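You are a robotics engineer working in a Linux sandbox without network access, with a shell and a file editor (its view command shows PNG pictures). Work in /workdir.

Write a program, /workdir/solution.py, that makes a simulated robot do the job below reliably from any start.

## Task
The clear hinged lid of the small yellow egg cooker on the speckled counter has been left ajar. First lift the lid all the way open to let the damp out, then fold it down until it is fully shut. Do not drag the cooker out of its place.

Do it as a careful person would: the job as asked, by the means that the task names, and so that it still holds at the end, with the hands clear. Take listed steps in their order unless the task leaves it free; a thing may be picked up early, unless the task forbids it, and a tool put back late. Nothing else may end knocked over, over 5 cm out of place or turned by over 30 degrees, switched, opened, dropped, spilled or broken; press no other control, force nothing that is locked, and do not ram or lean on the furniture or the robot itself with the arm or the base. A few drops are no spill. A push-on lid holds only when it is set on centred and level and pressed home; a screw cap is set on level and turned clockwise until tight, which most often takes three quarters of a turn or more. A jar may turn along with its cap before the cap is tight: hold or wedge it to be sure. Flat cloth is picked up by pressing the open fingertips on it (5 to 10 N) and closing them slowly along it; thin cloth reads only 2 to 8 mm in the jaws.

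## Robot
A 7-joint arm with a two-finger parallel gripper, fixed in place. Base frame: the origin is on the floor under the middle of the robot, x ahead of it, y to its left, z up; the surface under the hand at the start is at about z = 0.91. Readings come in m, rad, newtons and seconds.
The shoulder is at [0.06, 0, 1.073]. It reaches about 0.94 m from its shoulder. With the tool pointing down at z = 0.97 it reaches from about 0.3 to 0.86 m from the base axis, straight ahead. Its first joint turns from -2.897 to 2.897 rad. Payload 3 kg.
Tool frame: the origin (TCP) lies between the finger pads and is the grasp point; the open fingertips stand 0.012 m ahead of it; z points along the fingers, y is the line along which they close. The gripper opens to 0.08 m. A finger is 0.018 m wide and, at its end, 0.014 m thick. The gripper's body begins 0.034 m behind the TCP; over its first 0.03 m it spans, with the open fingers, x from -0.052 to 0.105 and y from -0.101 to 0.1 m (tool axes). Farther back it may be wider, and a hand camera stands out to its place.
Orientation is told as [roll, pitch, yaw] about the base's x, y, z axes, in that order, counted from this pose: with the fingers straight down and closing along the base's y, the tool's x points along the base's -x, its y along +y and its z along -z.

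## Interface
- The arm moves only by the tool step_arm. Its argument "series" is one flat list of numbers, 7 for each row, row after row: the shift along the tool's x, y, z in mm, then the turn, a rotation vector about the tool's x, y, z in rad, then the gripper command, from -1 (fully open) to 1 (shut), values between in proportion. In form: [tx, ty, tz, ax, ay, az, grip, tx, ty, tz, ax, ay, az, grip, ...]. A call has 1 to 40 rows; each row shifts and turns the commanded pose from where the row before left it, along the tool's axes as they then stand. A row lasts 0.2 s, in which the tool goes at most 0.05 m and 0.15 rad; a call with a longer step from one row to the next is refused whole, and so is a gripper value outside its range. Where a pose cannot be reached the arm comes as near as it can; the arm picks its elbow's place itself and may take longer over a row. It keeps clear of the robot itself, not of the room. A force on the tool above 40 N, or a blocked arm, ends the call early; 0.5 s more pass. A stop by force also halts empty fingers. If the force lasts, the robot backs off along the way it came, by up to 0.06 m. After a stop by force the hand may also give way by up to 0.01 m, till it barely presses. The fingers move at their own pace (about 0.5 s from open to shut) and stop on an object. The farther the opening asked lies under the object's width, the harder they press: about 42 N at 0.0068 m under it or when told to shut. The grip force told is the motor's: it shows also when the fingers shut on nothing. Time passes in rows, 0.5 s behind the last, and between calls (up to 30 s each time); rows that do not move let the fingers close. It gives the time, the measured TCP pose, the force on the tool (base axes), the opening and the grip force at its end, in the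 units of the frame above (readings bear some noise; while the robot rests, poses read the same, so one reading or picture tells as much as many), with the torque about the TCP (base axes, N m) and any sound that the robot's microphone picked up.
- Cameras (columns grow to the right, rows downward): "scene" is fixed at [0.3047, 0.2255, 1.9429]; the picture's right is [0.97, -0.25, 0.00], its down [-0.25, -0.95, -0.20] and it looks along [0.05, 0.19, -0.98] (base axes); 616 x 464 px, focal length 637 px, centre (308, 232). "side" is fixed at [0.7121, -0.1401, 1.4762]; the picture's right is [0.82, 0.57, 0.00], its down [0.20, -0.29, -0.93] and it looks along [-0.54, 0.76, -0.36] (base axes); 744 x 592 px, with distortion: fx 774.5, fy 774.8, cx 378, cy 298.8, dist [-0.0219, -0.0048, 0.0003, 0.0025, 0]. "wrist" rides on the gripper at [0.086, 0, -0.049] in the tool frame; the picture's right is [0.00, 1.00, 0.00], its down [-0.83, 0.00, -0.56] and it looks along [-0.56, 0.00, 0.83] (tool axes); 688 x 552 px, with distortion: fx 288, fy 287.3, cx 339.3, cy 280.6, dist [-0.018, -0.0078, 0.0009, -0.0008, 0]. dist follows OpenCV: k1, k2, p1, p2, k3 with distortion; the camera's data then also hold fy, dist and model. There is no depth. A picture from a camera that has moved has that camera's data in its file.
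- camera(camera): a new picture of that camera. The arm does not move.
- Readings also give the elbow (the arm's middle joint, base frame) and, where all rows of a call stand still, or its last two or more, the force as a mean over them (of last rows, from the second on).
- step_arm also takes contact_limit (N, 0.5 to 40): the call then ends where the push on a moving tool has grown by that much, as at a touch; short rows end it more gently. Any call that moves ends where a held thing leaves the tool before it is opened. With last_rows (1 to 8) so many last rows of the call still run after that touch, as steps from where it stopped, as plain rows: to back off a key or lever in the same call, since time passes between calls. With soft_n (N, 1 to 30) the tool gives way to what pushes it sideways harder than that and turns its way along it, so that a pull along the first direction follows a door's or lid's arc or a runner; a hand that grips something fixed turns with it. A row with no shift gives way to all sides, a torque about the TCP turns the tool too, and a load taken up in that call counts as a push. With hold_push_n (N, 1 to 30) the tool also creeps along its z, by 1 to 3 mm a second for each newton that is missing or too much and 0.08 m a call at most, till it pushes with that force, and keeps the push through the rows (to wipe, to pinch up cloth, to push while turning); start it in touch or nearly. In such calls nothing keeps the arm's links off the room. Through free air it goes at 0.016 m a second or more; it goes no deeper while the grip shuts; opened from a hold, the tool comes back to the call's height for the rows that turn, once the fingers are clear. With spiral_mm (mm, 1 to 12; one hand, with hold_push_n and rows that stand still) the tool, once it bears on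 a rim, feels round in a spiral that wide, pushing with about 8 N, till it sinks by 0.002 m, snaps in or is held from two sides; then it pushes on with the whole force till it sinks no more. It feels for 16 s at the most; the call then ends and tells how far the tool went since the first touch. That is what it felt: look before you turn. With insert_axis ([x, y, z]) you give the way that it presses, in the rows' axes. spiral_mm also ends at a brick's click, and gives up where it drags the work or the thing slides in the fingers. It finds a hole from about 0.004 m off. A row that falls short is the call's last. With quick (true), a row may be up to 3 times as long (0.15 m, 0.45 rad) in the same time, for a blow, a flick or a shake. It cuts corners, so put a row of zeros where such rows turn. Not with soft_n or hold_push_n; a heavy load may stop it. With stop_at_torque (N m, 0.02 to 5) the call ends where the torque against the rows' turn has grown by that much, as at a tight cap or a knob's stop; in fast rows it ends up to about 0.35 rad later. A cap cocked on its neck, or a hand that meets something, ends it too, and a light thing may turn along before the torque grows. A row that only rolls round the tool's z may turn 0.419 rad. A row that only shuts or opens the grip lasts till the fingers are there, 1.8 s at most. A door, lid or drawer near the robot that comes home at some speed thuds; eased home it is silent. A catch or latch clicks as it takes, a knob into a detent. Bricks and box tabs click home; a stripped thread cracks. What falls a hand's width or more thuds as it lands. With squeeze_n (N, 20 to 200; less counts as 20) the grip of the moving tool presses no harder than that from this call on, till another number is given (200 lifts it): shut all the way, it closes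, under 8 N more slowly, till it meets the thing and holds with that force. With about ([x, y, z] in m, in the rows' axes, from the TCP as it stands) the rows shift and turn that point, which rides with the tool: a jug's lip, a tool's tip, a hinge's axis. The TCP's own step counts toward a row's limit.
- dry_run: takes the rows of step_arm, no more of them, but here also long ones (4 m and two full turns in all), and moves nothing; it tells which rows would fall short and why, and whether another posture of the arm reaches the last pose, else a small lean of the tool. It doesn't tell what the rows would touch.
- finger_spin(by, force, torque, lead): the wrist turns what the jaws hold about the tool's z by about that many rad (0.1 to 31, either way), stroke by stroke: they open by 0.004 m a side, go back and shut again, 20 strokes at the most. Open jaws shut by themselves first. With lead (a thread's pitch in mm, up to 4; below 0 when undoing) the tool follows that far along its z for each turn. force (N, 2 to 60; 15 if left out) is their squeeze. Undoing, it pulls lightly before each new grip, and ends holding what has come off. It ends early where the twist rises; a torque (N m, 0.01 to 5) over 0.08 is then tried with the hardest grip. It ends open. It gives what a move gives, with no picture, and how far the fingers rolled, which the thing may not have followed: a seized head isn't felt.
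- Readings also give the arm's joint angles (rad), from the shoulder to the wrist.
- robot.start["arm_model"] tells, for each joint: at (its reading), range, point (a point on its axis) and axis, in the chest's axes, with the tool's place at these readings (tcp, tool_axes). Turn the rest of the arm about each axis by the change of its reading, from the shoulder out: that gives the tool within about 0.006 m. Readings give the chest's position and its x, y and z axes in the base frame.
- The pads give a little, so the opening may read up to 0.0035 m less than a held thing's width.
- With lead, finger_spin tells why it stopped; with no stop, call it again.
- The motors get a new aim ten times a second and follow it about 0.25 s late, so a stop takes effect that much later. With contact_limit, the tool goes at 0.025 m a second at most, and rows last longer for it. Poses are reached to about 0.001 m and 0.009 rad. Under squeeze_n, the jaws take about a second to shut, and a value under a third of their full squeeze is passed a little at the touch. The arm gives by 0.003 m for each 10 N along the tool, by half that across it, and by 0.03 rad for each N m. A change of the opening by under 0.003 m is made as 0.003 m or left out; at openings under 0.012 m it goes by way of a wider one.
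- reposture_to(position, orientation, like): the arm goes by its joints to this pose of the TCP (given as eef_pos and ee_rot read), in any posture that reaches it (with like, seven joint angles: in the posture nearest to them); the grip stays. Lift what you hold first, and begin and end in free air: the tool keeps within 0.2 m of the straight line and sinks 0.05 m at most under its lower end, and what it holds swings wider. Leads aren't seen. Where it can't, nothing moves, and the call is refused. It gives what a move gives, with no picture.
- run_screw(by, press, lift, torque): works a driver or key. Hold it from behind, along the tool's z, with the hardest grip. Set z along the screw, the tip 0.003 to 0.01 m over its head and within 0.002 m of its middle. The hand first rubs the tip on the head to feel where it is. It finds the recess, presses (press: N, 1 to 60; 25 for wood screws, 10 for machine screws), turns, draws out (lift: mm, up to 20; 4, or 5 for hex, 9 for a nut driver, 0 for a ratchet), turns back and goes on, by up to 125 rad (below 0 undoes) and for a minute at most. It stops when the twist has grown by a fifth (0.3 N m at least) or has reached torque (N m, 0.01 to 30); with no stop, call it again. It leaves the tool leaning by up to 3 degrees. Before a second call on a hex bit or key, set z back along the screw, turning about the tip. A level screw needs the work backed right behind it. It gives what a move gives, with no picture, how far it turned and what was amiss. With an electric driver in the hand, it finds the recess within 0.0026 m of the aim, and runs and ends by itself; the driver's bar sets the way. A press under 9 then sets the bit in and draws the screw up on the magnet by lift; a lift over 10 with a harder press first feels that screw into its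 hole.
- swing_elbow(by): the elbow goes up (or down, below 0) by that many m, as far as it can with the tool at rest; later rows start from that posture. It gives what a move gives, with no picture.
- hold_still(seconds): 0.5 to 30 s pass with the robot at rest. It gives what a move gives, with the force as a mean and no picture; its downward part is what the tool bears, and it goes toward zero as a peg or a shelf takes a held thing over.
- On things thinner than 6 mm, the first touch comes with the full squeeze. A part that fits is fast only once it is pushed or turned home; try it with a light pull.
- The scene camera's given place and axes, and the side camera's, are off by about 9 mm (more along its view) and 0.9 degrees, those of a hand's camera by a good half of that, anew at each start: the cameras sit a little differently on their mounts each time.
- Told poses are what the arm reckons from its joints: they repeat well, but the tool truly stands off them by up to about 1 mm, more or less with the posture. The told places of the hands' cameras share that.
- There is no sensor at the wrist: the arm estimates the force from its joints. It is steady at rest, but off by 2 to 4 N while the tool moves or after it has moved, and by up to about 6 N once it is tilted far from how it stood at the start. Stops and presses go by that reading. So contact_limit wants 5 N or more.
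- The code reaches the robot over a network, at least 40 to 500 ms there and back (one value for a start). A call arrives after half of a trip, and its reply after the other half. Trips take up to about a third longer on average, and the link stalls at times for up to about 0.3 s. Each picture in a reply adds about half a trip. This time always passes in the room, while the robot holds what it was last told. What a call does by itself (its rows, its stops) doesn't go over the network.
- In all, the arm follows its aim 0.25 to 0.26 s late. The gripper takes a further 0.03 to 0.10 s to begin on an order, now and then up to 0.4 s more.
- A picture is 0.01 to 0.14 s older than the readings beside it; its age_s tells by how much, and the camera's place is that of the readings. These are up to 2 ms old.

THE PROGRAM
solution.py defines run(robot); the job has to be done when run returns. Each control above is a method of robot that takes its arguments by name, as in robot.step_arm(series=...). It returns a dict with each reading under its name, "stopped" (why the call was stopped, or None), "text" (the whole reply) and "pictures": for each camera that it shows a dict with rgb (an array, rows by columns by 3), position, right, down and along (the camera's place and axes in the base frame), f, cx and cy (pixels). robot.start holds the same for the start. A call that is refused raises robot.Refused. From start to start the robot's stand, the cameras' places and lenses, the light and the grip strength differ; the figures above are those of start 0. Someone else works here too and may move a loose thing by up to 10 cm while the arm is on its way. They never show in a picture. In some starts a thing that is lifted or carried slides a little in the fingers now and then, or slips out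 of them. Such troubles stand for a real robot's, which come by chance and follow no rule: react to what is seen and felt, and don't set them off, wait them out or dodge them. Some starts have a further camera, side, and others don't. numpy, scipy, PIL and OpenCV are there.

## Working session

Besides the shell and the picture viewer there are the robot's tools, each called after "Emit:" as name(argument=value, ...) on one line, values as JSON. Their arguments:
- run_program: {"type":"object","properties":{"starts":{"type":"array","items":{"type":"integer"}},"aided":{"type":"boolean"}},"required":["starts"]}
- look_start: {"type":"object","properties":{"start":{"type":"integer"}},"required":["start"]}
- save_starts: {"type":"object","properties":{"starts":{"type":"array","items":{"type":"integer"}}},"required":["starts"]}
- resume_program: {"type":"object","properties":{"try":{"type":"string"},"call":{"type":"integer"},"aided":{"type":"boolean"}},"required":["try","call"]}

Start 0 reads:
t: 0.0
eef_pos: [0.2328, 0.5071, 1.3035]
ee_rot: [0.0, -0.001, 0.0]
wrist_force: [0.0, 0.0, 0.0]
moment: [0.0, 0.0, 0.0]
opening: 0.08
grip_force: 0.1
joint angles: [1.237, -0.028, 0.005, 1.501, 0.0, 1.669, 1.243]
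elbow: [0.084, 0.0698, 1.391]
chest position: [0.0003, -0.0, 1.073]
chest axes: [[1.0, 0.0, 0.0], [0.0, 1.0, 0.0], [0.0, 0.0, 1.0]]
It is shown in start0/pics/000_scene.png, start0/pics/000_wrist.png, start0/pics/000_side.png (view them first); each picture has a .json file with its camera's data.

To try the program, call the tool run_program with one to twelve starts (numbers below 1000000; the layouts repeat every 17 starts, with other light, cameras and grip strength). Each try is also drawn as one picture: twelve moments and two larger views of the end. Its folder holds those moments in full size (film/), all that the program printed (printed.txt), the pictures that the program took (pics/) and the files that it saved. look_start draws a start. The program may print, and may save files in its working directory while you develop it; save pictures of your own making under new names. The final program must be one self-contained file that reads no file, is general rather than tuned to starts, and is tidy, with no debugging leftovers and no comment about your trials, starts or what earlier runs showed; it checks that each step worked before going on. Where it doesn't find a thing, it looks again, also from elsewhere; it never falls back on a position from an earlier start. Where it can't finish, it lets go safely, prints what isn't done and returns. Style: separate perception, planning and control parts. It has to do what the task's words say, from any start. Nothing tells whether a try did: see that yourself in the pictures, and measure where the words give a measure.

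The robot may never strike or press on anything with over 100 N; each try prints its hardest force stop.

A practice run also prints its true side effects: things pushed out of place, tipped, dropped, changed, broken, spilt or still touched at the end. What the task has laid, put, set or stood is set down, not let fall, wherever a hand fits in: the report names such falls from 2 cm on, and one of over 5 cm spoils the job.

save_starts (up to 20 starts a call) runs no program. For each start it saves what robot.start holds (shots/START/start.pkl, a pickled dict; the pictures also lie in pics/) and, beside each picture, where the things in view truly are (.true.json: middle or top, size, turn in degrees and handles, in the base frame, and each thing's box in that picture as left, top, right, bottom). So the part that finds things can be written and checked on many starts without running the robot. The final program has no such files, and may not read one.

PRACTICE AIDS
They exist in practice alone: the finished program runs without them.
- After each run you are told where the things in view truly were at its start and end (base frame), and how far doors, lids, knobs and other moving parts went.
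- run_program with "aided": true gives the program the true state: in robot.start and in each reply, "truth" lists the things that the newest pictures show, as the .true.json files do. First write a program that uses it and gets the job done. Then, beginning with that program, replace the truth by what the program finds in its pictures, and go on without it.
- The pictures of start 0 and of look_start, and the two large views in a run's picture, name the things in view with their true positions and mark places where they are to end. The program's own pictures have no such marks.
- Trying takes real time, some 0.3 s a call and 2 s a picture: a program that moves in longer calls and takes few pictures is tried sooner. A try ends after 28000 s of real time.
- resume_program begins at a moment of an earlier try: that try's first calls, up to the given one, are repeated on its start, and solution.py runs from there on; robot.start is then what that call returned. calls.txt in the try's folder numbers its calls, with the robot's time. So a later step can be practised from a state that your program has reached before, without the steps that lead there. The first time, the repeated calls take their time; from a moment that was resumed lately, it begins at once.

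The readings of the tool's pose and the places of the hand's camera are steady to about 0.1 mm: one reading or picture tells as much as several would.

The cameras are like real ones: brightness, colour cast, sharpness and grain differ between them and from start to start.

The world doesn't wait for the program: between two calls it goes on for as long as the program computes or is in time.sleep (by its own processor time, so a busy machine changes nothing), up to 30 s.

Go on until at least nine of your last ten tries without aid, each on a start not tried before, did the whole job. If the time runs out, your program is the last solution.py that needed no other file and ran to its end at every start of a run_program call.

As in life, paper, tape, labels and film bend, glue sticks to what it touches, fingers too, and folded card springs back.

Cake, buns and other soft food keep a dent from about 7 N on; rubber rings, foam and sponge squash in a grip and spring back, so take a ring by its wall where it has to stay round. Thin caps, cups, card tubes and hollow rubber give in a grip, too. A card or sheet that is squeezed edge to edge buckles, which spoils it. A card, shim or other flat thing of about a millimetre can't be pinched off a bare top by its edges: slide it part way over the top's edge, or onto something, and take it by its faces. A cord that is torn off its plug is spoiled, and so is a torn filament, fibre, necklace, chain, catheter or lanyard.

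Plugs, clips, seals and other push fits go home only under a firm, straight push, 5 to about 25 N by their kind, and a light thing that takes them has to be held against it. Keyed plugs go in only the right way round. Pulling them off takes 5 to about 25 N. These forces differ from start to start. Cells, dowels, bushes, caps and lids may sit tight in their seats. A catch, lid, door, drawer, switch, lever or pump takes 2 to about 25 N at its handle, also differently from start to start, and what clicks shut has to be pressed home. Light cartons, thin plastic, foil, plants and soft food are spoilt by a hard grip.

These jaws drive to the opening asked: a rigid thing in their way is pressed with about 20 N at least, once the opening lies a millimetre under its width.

```bash
cd /workdir; ls -laR . | head -50; cat start0/pics/*.json; nproc; python3 -c "import cv2,scipy,numpy,sys;print(cv2.__version__,scipy.__version__,numpy.__version__,sys.version)"
```

```text
.:
total 16
drwxr-xr-x  4 agent agent 4096 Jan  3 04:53 .
drwxr-xr-x 22 root  root  4096 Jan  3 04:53 ..
drwxr-xr-x  2 agent agent 4096 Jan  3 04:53 pics
drwxr-xr-x  3 agent agent 4096 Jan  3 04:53 start0

./pics:
total 8
drwxr-xr-x 2 agent agent 4096 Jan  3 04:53 .
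drwxr-xr-x 4 agent agent 4096 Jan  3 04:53 ..

./start0:
total 12
drwxr-xr-x 3 agent agent 4096 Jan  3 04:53 .
drwxr-xr-x 4 agent agent 4096 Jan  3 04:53 ..
drwxr-xr-x 2 agent agent 4096 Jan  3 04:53 pics

./start0/pics:
total 1692
drwxr-xr-x 2 agent agent   4096 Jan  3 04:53 .
drwxr-xr-x 3 agent agent   4096 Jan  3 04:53 ..
-rw-r--r-- 1 agent agent    196 Jan  1  1970 000_scene.json
-rw-r--r-- 1 agent agent 482727 Jan  1  1970 000_scene.png
-rw-r--r-- 1 agent agent    276 Jan  1  1970 000_side.json
-rw-r--r-- 1 agent agent 623852 Jan  1  1970 000_side.png
-rw-r--r-- 1 agent agent    275 Jan  1  1970 000_wrist.json
-rw-r--r-- 1 agent agent 598884 Jan  1  1970 000_wrist.png
{"position": [0.3047, 0.2255, 1.9429], "right": [0.9676, -0.2525, 0.0], "down": [-0.2475, -0.9485, -0.1979], "along": [0.05, 0.1914, -0.9802], "f": 637.4, "cx": 308.0, "cy": 232.0, "age_s": 0.081}{"position": [0.7121, -0.1401, 1.4762], "right": [0.8185, 0.5745, 0.0], "down": [0.2044, -0.2912, -0.9346], "along": [-0.5369, 0.7649, -0.3557], "f": 774.5, "cx": 378.0, "cy": 298.8, "fy": 774.8, "dist": [-0.0219, -0.0048, 0.0003, 0.0025, 0], "model": "radial", "age_s": 0.08}{"position": [0.1476, 0.5081, 1.3531], "right": [-0.0002, 1.0, -0.0013], "down": [0.8272, 0.0009, 0.5619], "along": [0.5619, -0.001, -0.8272], "f": 288.0, "cx": 339.3, "cy": 280.6, "fy": 287.3, "dist": [-0.018, -0.0078, 0.0009, -0.0008, 0], "model": "radial", "age_s": 0.031}2
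4.12.0 1.16.1 2.3.5 3.13.15 (main, Aug  5 2026, 12:25:43) [GCC 15.3.0]
```

View /workdir/start0/pics/000_scene.png

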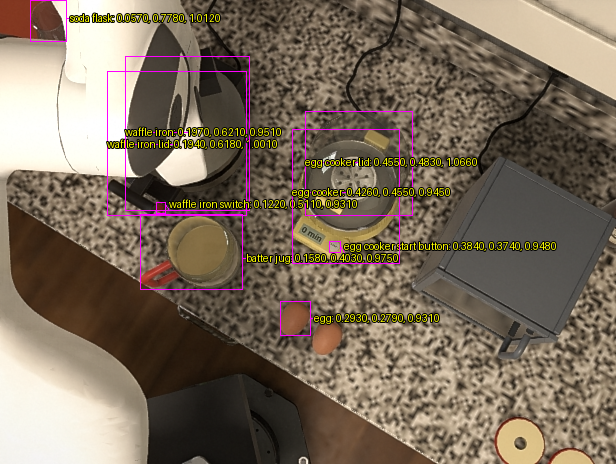

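View /workdir/start0/pics/000_wrist.png

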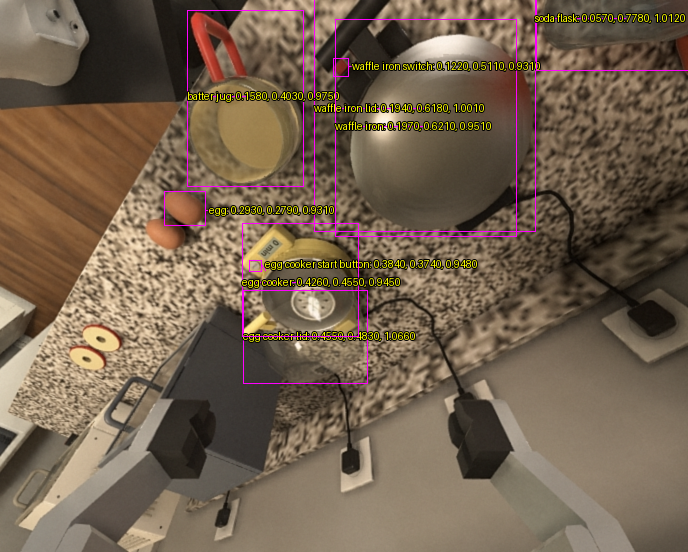

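View /workdir/start0/pics/000_side.png

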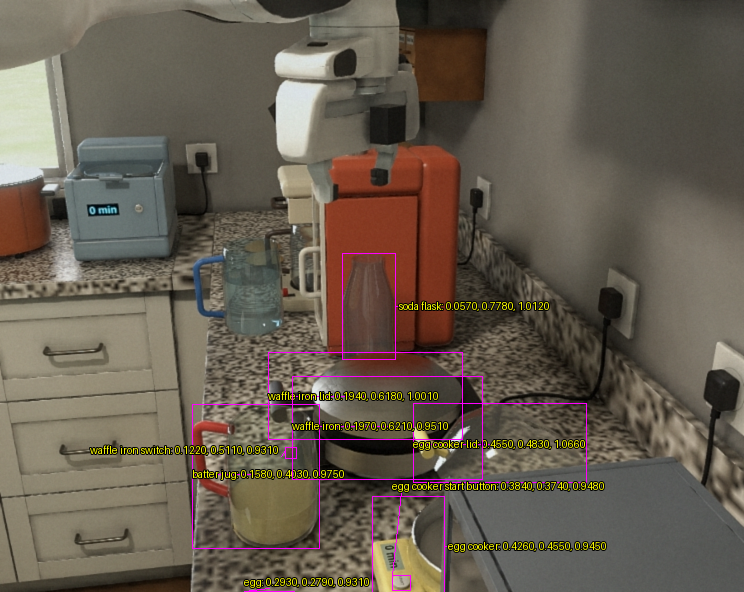

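Emit:
save_starts(starts=[0,1,2,3,4,5,6,7,8,9,10,11,12,13,14,15,16])

```text
shots/0: start.pkl, pics/000_scene.true.json, pics/000_wrist.true.json, pics/000_side.true.json
shots/1: start.pkl, pics/000_scene.true.json, pics/000_wrist.true.json, pics/000_side.true.json
shots/2: start.pkl, pics/000_scene.true.json, pics/000_wrist.true.json, pics/000_side.true.json
shots/3: start.pkl, pics/000_scene.true.json, pics/000_wrist.true.json, pics/000_side.true.json
shots/4: start.pkl, pics/000_scene.true.json, pics/000_wrist.true.json, pics/000_side.true.json
shots/5: start.pkl, pics/000_scene.true.json, pics/000_wrist.true.json, pics/000_side.true.json
shots/6: start.pkl, pics/000_scene.true.json, pics/000_wrist.true.json, pics/000_side.true.json
shots/7: start.pkl, pics/000_scene.true.json, pics/000_wrist.true.json, pics/000_side.true.json
shots/8: start.pkl, pics/000_scene.true.json, pics/000_wrist.true.json, pics/000_side.true.json
shots/9: start.pkl, pics/000_scene.true.json, pics/000_wrist.true.json, pics/000_side.true.json
shots/10: start.pkl, pics/000_scene.true.json, pics/000_wrist.true.json, pics/000_side.true.json
shots/11: start.pkl, pics/000_scene.true.json, pics/000_wrist.true.json, pics/000_side.true.json
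shots/12: start.pkl, pics/000_scene.true.json, pics/000_wrist.true.json, pics/000_side.true.json
shots/13: start.pkl, pics/000_scene.true.json, pics/000_wrist.true.json, pics/000_side.true.json
shots/14: start.pkl, pics/000_scene.true.json, pics/000_wrist.true.json, pics/000_side.true.json
shots/15: start.pkl, pics/000_scene.true.json, pics/000_wrist.true.json, pics/000_side.true.json
shots/16: start.pkl, pics/000_scene.true.json, pics/000_wrist.true.json, pics/000_side.true.json
```

```bash
cd /workdir; ls -R shots/0 shots/1; cat shots/0/pics/000_scene.true.json; python3 -c "
import pickle
s=pickle.load(open('shots/0/start.pkl','rb'))
for k,v in s.items():
    if k=='pictures':
        for c,p in v.items(): print(c,{a:(b.shape if a=='rgb' else b) for a,b in p.items()})
    else: print(k,':',v)
"
```

```text
shots/0:
pics
start.pkl

shots/0/pics:
000_scene.json
000_scene.png
000_scene.true.json
000_side.json
000_side.png
000_side.true.json
000_wrist.json
000_wrist.png
000_wrist.true.json

shots/1:
pics
start.pkl

shots/1/pics:
000_scene.json
000_scene.png
000_scene.true.json
000_side.json
000_side.png
000_side.true.json
000_wrist.json
000_wrist.png
000_wrist.true.json
{"time_s": 0.0, "things": [{"name": "egg cooker lid", "centre": [0.455, 0.483, 1.066], "handles": [[0.383, 0.411, 1.088]], "moves": "turns", "axis": [-0.71, 0.71, 0.0], "pivot": [0.494, 0.522, 0.978], "now": 30.0, "shut_open": [0.0, 105.0], "box": [305, 111, 412, 215]}, {"name": "waffle iron lid", "centre": [0.194, 0.618, 1.001], "handles": [[0.095, 0.52, 0.995]], "moves": "turns", "axis": [-0.71, 0.71, 0.0], "pivot": [0.273, 0.697, 0.988], "now": -0.0, "shut_open": [0.0, 100.0], "box": [107, 71, 246, 215]}, {"name": "batter jug", "centre": [0.158, 0.403, 0.975], "size": [0.157, 0.104, 0.13], "yaw": -165.0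, "tilt": 0, "foot_top_z": [0.91, 1.04], "handles": [[0.091, 0.385, 0.981]], "box": [140, 214, 242, 289]}, {"name": "waffle iron", "centre": [0.197, 0.621, 0.951], "size": [0.2, 0.247, 0.082], "yaw": -45.0, "tilt": 0, "foot_top_z": [0.91, 0.992], "box": [125, 56, 249, 210]}, {"name": "waffle iron switch", "centre": [0.122, 0.511, 0.931], "handles": [[0.121, 0.51, 0.931]], "moves": "slides", "axis": [0.0, 0.0, 1.0], "now": -0.0, "shut_open": [0.0, 0.012], "box": [156, 202, 165, 213]}, {"name": "egg cooker start button", "centre": [0.384, 0.374, 0.948], "handles": [[0.384, 0.374, 0.95]], "moves": "slides", "axis": [0.0, 0.0, -1.0], "now": -0.0, "shut_open": [0.0, 0.003], "box": [329, 241, 340, 252]}, {"name": "egg cooker", "centre": [0.426, 0.455, 0.945], "size": [0.17, 0.21, 0.07], "yaw": -45.0, "tilt": 0, "foot_top_z": [0.91, 0.98], "box": [292, 129, 399, 263]}, {"name": "egg", "centre": [0.293, 0.279, 0.931], "size": [0.056, 0.043, 0.042], "yaw": -135.0, "tilt": 0, "foot_top_z": [0.91, 0.952], "box": [280, 301, 310, 335]}, {"name": "soda flask", "centre": [0.057, 0.778, 1.012], "size": [0.082, 0.078, 0.205], "yaw": -45.0, "tilt": 0, "foot_top_z": [0.91, 1.115], "box": [30, 0, 66, 41]}]}stopped : None
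text : t: 0.0
eef_pos: [0.2328, 0.5071, 1.3035]
ee_rot: [0.0, -0.001, 0.0]
wrist_force: [0.0, 0.0, 0.0]
moment: [0.0, 0.0, 0.0]
opening: 0.08
grip_force: 0.1
joint angles: [1.237, -0.028, 0.005, 1.501, 0.0, 1.669, 1.243]
elbow: [0.084, 0.0698, 1.391]
chest position: [0.0003, -0.0, 1.073]
chest axes: [[1.0, 0.0, 0.0], [0.0, 1.0, 0.0], [0.0, 0.0, 1.0]]
t : 0.0
eef_pos : [0.2328, 0.5071, 1.3035]
ee_rot : [0.0, -0.001, 0.0]
wrist_force : [0.0, 0.0, 0.0]
moment : [0.0, 0.0, 0.0]
opening : 0.08
grip_force : 0.1
joint angles : [1.237, -0.028, 0.005, 1.501, 0.0, 1.669, 1.243]
elbow : [0.084, 0.0698, 1.391]
chest position : [0.0003, -0.0, 1.073]
chest axes : [[1.0, 0.0, 0.0], [0.0, 1.0, 0.0], [0.0, 0.0, 1.0]]
scene {'position': array([0.3047, 0.2255, 1.9429]), 'right': array([ 0.9676, -0.2525,  0.    ]), 'down': array([-0.2475, -0.9485, -0.1979]), 'along': array([ 0.05  ,  0.1914, -0.9802]), 'f': 637.4, 'cx': 308.0, 'cy': 232.0, 'age_s': 0.081, 'rgb': (464, 616, 3)}
wrist {'position': array([0.1476, 0.5081, 1.3531]), 'right': array([-2.0e-04,  1.0e+00, -1.3e-03]), 'down': array([0.8272, 0.0009, 0.5619]), 'along': array([ 0.5619, -0.001 , -0.8272]), 'f': 288.0, 'cx': 339.3, 'cy': 280.6, 'fy': 287.3, 'dist': array([-0.018 , -0.0078,  0.0009, -0.0008,  0.    ]), 'model': 'radial', 'age_s': 0.031, 'rgb': (552, 688, 3)}
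side {'position': array([ 0.7121, -0.1401,  1.4762]), 'right': array([0.8185, 0.5745, 0.    ]), 'down': array([ 0.2044, -0.2912, -0.9346]), 'along': array([-0.5369,  0.7649, -0.3557]), 'f': 774.5, 'cx': 378.0, 'cy': 298.8, 'fy': 774.8, 'dist': array([-0.0219, -0.0048,  0.0003,  0.0025,  0.    ]), 'model': 'radial', 'age_s': 0.08, 'rgb': (592, 744, 3)}
arm_model : {'at': [1.23796, -0.02793, 0.00471, 1.50151, 0.00017, 1.66888, 1.24267], 'range': [[-2.86234, 2.86234], [-1.72788, 1.72788], [-2.86234, 2.86234], [0.10472, 3.03687], [-2.86234, 2.86234], [-0.57596, 3.12414], [-3.64774, 2.07694]], 'point': [[0.06, 0.0, 0.0], [0.06, 0.0, 0.0], [0.0571, -0.0083, 0.3159], [0.0837, 0.0697, 0.3182], [0.2043, 0.4239, 0.4376], [0.2043, 0.4239, 0.4376], [0.2326, 0.5072, 0.3305]], 'axis': [[0.0, 0.0, 1.0], [-0.9451, 0.3267, 0.0], [-0.0091, -0.0264, 0.9996], [-0.9466, 0.3223, -0.0001], [0.3207, 0.9422, 0.0971], [-0.9467, 0.3223, 0.0001], [-0.0003, -0.0007, -1.0]], 'slides': [False, False, False, False, False, False, False], 'tcp': [0.2326, 0.5071, 0.2305], 'tool_axes': [[-1.0, 0.0, 0.0003], [0.0, 1.0, -0.0007], [-0.0003, -0.0007, -1.0]]}
```

```bash
cd /workdir; python3 -c "
import pickle,json
for i in range(17):
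    s=pickle.load(open(f'shots/{i}/start.pkl','rb'))
    print(i,s['eef_pos'],s['ee_rot'],list(s['pictures']),[ (p['rgb'].shape, p['f']) for p in s['pictures'].values()], s['pictures']['scene']['position'],s['pictures']['scene']['along'])
    t=json.load(open(f'shots/{i}/pics/000_scene.true.json'))
    t=t if isinstance(t,list) else t.get('things',t)
    for o in t:
        if 'egg cooker' in o['name']: print('    ',o)
"
```

```text
0 [0.2328, 0.5071, 1.3035] [0.0, -0.001, 0.0] ['scene', 'wrist', 'side'] [((464, 616, 3), 637.4), ((552, 688, 3), 288.0), ((592, 744, 3), 774.5)] [0.3047 0.2255 1.9429] [ 0.05    0.1914 -0.9802]
     {'name': 'egg cooker lid', 'centre': [0.455, 0.483, 1.066], 'handles': [[0.383, 0.411, 1.088]], 'moves': 'turns', 'axis': [-0.71, 0.71, 0.0], 'pivot': [0.494, 0.522, 0.978], 'now': 30.0, 'shut_open': [0.0, 105.0], 'box': [305, 111, 412, 215]}
     {'name': 'egg cooker start button', 'centre': [0.384, 0.374, 0.948], 'handles': [[0.384, 0.374, 0.95]], 'moves': 'slides', 'axis': [0.0, 0.0, -1.0], 'now': -0.0, 'shut_open': [0.0, 0.003], 'box': [329, 241, 340, 252]}
     {'name': 'egg cooker', 'centre': [0.426, 0.455, 0.945], 'size': [0.17, 0.21, 0.07], 'yaw': -45.0, 'tilt': 0, 'foot_top_z': [0.91, 0.98], 'box': [292, 129, 399, 263]}
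1 [0.4122, -0.2341, 1.3858] [0.0, 0.0, 0.002] ['scene', 'wrist', 'side'] [((464, 616, 3), 637.4), ((552, 688, 3), 288.0), ((592, 744, 3), 774.5)] [ 0.5177 -0.3521  1.9425] [ 0.1106  0.529  -0.8414]
     {'name': 'egg cooker lid', 'centre': [0.763, 0.07, 1.066], 'handles': [[0.661, 0.07, 1.088]], 'moves': 'turns', 'axis': [0.0, 1.0, 0.0], 'pivot': [0.818, 0.07, 0.978], 'now': 30.0, 'shut_open': [0.0, 105.0], 'box': [343, 255, 454, 355]}
2 [0.4135, -0.1493, 1.362] [0.0, 0.0, 0.0] ['scene', 'wrist', 'side'] [((464, 616, 3), 615.7), ((552, 688, 3), 288.0), ((592, 744, 3), 774.5)] [0.3554 0.0508 1.935 ] [ 0.2619 -0.0493 -0.9638]
     {'name': 'egg cooker lid', 'centre': [0.713, 0.02, 1.066], 'handles': [[0.611, 0.02, 1.088]], 'moves': 'turns', 'axis': [0.0, 1.0, 0.0], 'pivot': [0.768, 0.02, 0.978], 'now': 30.0, 'shut_open': [0.0, 105.0], 'box': [227, 127, 327, 226]}
3 [0.4359, 0.2122, 1.3015] [0.0, 0.002, 0.002] ['scene', 'wrist', 'side'] [((464, 616, 3), 637.4), ((552, 688, 3), 288.0), ((592, 744, 3), 774.5)] [0.4793 0.0907 1.9799] [ 0.0999 -0.1563 -0.9826]
     {'name': 'egg cooker lid', 'centre': [0.713, -0.03, 1.066], 'handles': [[0.611, -0.03, 1.088]], 'moves': 'turns', 'axis': [0.0, 1.0, 0.0], 'pivot': [0.768, -0.03, 0.978], 'now': 30.0, 'shut_open': [0.0, 105.0], 'box': [174, 150, 282, 252]}
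4 [0.4694, 0.1793, 1.2988] [0.0, 0.0, 0.0] ['scene', 'wrist', 'side'] [((464, 616, 3), 600.9), ((552, 688, 3), 288.0), ((592, 744, 3), 774.5)] [0.1638 0.1538 1.9201] [ 0.2382  0.2832 -0.929 ]
     {'name': 'egg cooker lid', 'centre': [0.455, 0.483, 1.066], 'handles': [[0.383, 0.411, 1.088]], 'moves': 'turns', 'axis': [-0.71, 0.71, 0.0], 'pivot': [0.494, 0.522, 0.978], 'now': 30.0, 'shut_open': [0.0, 105.0], 'box': [267, 147, 360, 234]}
     {'name': 'egg cooker start button', 'centre': [0.384, 0.374, 0.948], 'handles': [[0.384, 0.374, 0.95]], 'moves': 'slides', 'axis': [0.0, 0.0, -1.0], 'now': -0.0, 'shut_open': [0.0, 0.003], 'box': [320, 270, 330, 280]}
5 [0.3607, -0.2005, 1.3003] [0.0, 0.002, 0.0] ['scene', 'wrist', 'side'] [((464, 616, 3), 637.4), ((552, 688, 3), 288.0), ((592, 744, 3), 774.5)] [ 0.5185 -0.0263  1.9896] [ 0.1095  0.1085 -0.9881]
     {'name': 'egg cooker lid', 'centre': [0.763, 0.07, 1.066], 'handles': [[0.661, 0.07, 1.088]], 'moves': 'turns', 'axis': [0.0, 1.0, 0.0], 'pivot': [0.818, 0.07, 0.978], 'now': 30.0, 'shut_open': [0.0, 105.0], 'box': [305, 127, 407, 226]}
6 [0.3958, 0.0535, 1.3977] [0.002, -0.001, 0.0] ['scene', 'wrist', 'side'] [((464, 616, 3), 637.4), ((552, 688, 3), 288.0), ((592, 744, 3), 774.5)] [ 0.4102 -0.1022  1.9338] [ 0.1952  0.1704 -0.9658]
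     {'name': 'egg cooker lid', 'centre': [0.713, 0.02, 1.066], 'handles': [[0.611, 0.02, 1.088]], 'moves': 'turns', 'axis': [0.0, 1.0, 0.0], 'pivot': [0.768, 0.02, 0.978], 'now': 30.0, 'shut_open': [0.0, 105.0], 'box': [325, 152, 432, 254]}
7 [0.3381, -0.2574, 1.3048] [0.002, 0.0, -0.002] ['scene', 'wrist', 'side'] [((464, 616, 3), 637.4), ((552, 688, 3), 288.0), ((592, 744, 3), 774.5)] [ 0.4579 -0.3967  1.9274] [ 0.1262  0.4917 -0.8616]
     {'name': 'egg cooker lid', 'centre': [0.713, -0.03, 1.066], 'handles': [[0.611, -0.03, 1.088]], 'moves': 'turns', 'axis': [0.0, 1.0, 0.0], 'pivot': [0.768, -0.03, 0.978], 'now': 30.0, 'shut_open': [0.0, 105.0], 'box': [337, 240, 449, 341]}
8 [0.4517, 0.1775, 1.2983] [0.002, 0.0, 0.0] ['scene', 'wrist', 'side'] [((464, 616, 3), 630.2), ((552, 688, 3), 288.0), ((592, 744, 3), 774.5)] [0.312  0.3345 1.9707] [ 0.0447  0.044  -0.998 ]
     {'name': 'egg cooker lid', 'centre': [0.455, 0.483, 1.066], 'handles': [[0.383, 0.411, 1.088]], 'moves': 'turns', 'axis': [-0.71, 0.71, 0.0], 'pivot': [0.494, 0.522, 0.978], 'now': 30.0, 'shut_open': [0.0, 105.0], 'box': [250, 89, 352, 201]}
     {'name': 'egg cooker start button', 'centre': [0.384, 0.374, 0.948], 'handles': [[0.384, 0.374, 0.95]], 'moves': 'slides', 'axis': [0.0, 0.0, -1.0], 'now': -0.0, 'shut_open': [0.0, 0.003], 'box': [313, 217, 324, 228]}
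9 [0.4344, -0.088, 1.3222] [0.002, 0.0, 0.0] ['scene', 'wrist', 'side'] [((464, 616, 3), 631.5), ((552, 688, 3), 288.0), ((592, 744, 3), 774.5)] [0.3755 0.1255 1.9202] [ 0.3068 -0.0995 -0.9466]
     {'name': 'egg cooker lid', 'centre': [0.763, 0.07, 1.066], 'handles': [[0.661, 0.07, 1.088]], 'moves': 'turns', 'axis': [0.0, 1.0, 0.0], 'pivot': [0.818, 0.07, 0.978], 'now': 30.0, 'shut_open': [0.0, 105.0], 'box': [212, 133, 320, 236]}
     {'name': 'egg cooker start button', 'centre': [0.636, 0.043, 0.948], 'handles': [[0.636, 0.043, 0.95]], 'moves': 'slides', 'axis': [0.0, 0.0, -1.0], 'now': -0.0, 'shut_open': [0.0, 0.003], 'box': [303, 260, 315, 272]}
10 [0.3565, -0.2445, 1.3758] [0.0, 0.0, 0.0] ['scene', 'wrist', 'side'] [((464, 616, 3), 637.4), ((552, 688, 3), 288.0), ((592, 744, 3), 770.6)] [ 0.2896 -0.0977  1.9389] [ 0.3412  0.1562 -0.9269]
     {'name': 'egg cooker lid', 'centre': [0.713, 0.02, 1.066], 'handles': [[0.611, 0.02, 1.088]], 'moves': 'turns', 'axis': [0.0, 1.0, 0.0], 'pivot': [0.768, 0.02, 0.978], 'now': 30.0, 'shut_open': [0.0, 105.0], 'box': [284, 146, 386, 241]}
11 [0.529, 0.1659, 1.3495] [0.0, 0.0, 0.0] ['scene', 'wrist', 'side'] [((464, 616, 3), 637.4), ((552, 688, 3), 288.0), ((592, 744, 3), 774.5)] [0.4615 0.1601 1.9644] [ 0.126  -0.2592 -0.9576]
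     {'name': 'egg cooker lid', 'centre': [0.713, -0.03, 1.066], 'handles': [[0.611, -0.03, 1.088]], 'moves': 'turns', 'axis': [0.0, 1.0, 0.0], 'pivot': [0.768, -0.03, 0.978], 'now': 30.0, 'shut_open': [0.0, 105.0], 'box': [171, 184, 285, 289]}
12 [0.3654, 0.1349, 1.3911] [0.0, 0.0, 0.0] ['scene', 'wrist', 'side'] [((464, 616, 3), 637.4), ((552, 688, 3), 288.0), ((592, 744, 3), 774.5)] [0.5342 0.0311 1.9609] [ 0.0907  0.0339 -0.9953]
     {'name': 'egg cooker lid', 'centre': [0.763, 0.07, 1.066], 'handles': [[0.661, 0.07, 1.088]], 'moves': 'turns', 'axis': [0.0, 1.0, 0.0], 'pivot': [0.818, 0.07, 0.978], 'now': 30.0, 'shut_open': [0.0, 105.0], 'box': [286, 89, 391, 200]}
13 [0.494, -0.1155, 1.3233] [0.001, 0.002, 0.0] ['scene', 'wrist', 'side'] [((464, 616, 3), 637.4), ((552, 688, 3), 288.0), ((592, 744, 3), 774.5)] [0.5114 0.209  1.9224] [ 0.0664 -0.2944 -0.9534]
     {'name': 'egg cooker lid', 'centre': [0.713, 0.02, 1.066], 'handles': [[0.611, 0.02, 1.088]], 'moves': 'turns', 'axis': [0.0, 1.0, 0.0], 'pivot': [0.768, 0.02, 0.978], 'now': 30.0, 'shut_open': [0.0, 105.0], 'box': [152, 207, 272, 317]}
     {'name': 'egg cooker start button', 'centre': [0.586, -0.007, 0.948], 'handles': [[0.586, -0.007, 0.95]], 'moves': 'slides', 'axis': [0.0, 0.0, -1.0], 'now': -0.0, 'shut_open': [0.0, 0.003], 'box': [284, 269, 295, 281]}
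     {'name': 'egg cooker', 'centre': [0.673, 0.02, 0.945], 'size': [0.17, 0.21, 0.07], 'yaw': -90.0, 'tilt': 0, 'foot_top_z': [0.91, 0.98], 'box': [161, 228, 303, 335]}
14 [0.4853, -0.0045, 1.3652] [0.0, 0.0, 0.002] ['scene', 'wrist', 'side'] [((464, 616, 3), 637.4), ((552, 688, 3), 288.0), ((592, 744, 3), 774.5)] [ 0.5437 -0.1566  1.9488] [ 0.0209  0.1932 -0.9809]
     {'name': 'egg cooker lid', 'centre': [0.713, -0.03, 1.066], 'handles': [[0.611, -0.03, 1.088]], 'moves': 'turns', 'axis': [0.0, 1.0, 0.0], 'pivot': [0.768, -0.03, 0.978], 'now': 30.0, 'shut_open': [0.0, 105.0], 'box': [341, 210, 460, 320]}
     {'name': 'egg cooker start button', 'centre': [0.586, -0.057, 0.948], 'handles': [[0.586, -0.057, 0.95]], 'moves': 'slides', 'axis': [0.0, 0.0, -1.0], 'now': -0.0, 'shut_open': [0.0, 0.003], 'box': [321, 292, 333, 304]}
15 [0.4227, -0.0132, 1.399] [0.0, 0.0, 0.002] ['scene', 'wrist', 'side'] [((464, 616, 3), 637.4), ((552, 688, 3), 288.0), ((592, 744, 3), 774.5)] [0.4089 0.2299 1.9105] [ 0.2025 -0.3162 -0.9268]
     {'name': 'egg cooker lid', 'centre': [0.713, 0.02, 1.066], 'handles': [[0.611, 0.02, 1.088]], 'moves': 'turns', 'axis': [0.0, 1.0, 0.0], 'pivot': [0.768, 0.02, 0.978], 'now': 30.0, 'shut_open': [0.0, 105.0], 'box': [164, 183, 280, 292]}
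16 [0.3894, 0.202, 1.3949] [0.0, 0.0, 0.0] ['scene', 'wrist', 'side'] [((464, 616, 3), 637.4), ((552, 688, 3), 288.0), ((592, 744, 3), 774.5)] [0.4381 0.1506 1.9697] [ 0.1537 -0.2414 -0.9582]
     {'name': 'egg cooker lid', 'centre': [0.713, -0.03, 1.066], 'handles': [[0.611, -0.03, 1.088]], 'moves': 'turns', 'axis': [0.0, 1.0, 0.0], 'pivot': [0.768, -0.03, 0.978], 'now': 30.0, 'shut_open': [0.0, 105.0], 'box': [169, 181, 279, 282]}
```

```bash
cd /workdir; mkdir -p dev; cat > dev/sheet.py <<'E'
import cv2,numpy as np,sys
def sheet(files,out,cols=3,w=616,h=464,labels=None):
    ims=[]
    for k,f in enumerate(files):
        im=cv2.imread(f) if isinstance(f,str) else f
        im=cv2.resize(im,(w,h),interpolation=cv2.INTER_AREA if im.shape[1]>w else cv2.INTER_CUBIC)
        cv2.putText(im,str(labels[k] if labels else k),(5,20),0,0.7,(0,255,0),2)
        ims.append(im)
    while len(ims)%cols: ims.append(np.zeros_like(ims[0]))
    cv2.imwrite(out,np.vstack([np.hstack(ims[i:i+cols]) for i in range(0,len(ims),cols)]))
E
python3 -c "
from dev.sheet import *
for c in ['scene','wrist','side']:
    sheet([f'shots/{i}/pics/000_{c}.png' for i in range(9)],f'dev/{c}_a.png')
    sheet([f'shots/{i}/pics/000_{c}.png' for i in range(9,17)],f'dev/{c}_b.png',labels=list(range(9,17)))
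"
```

```text
(no output)
```

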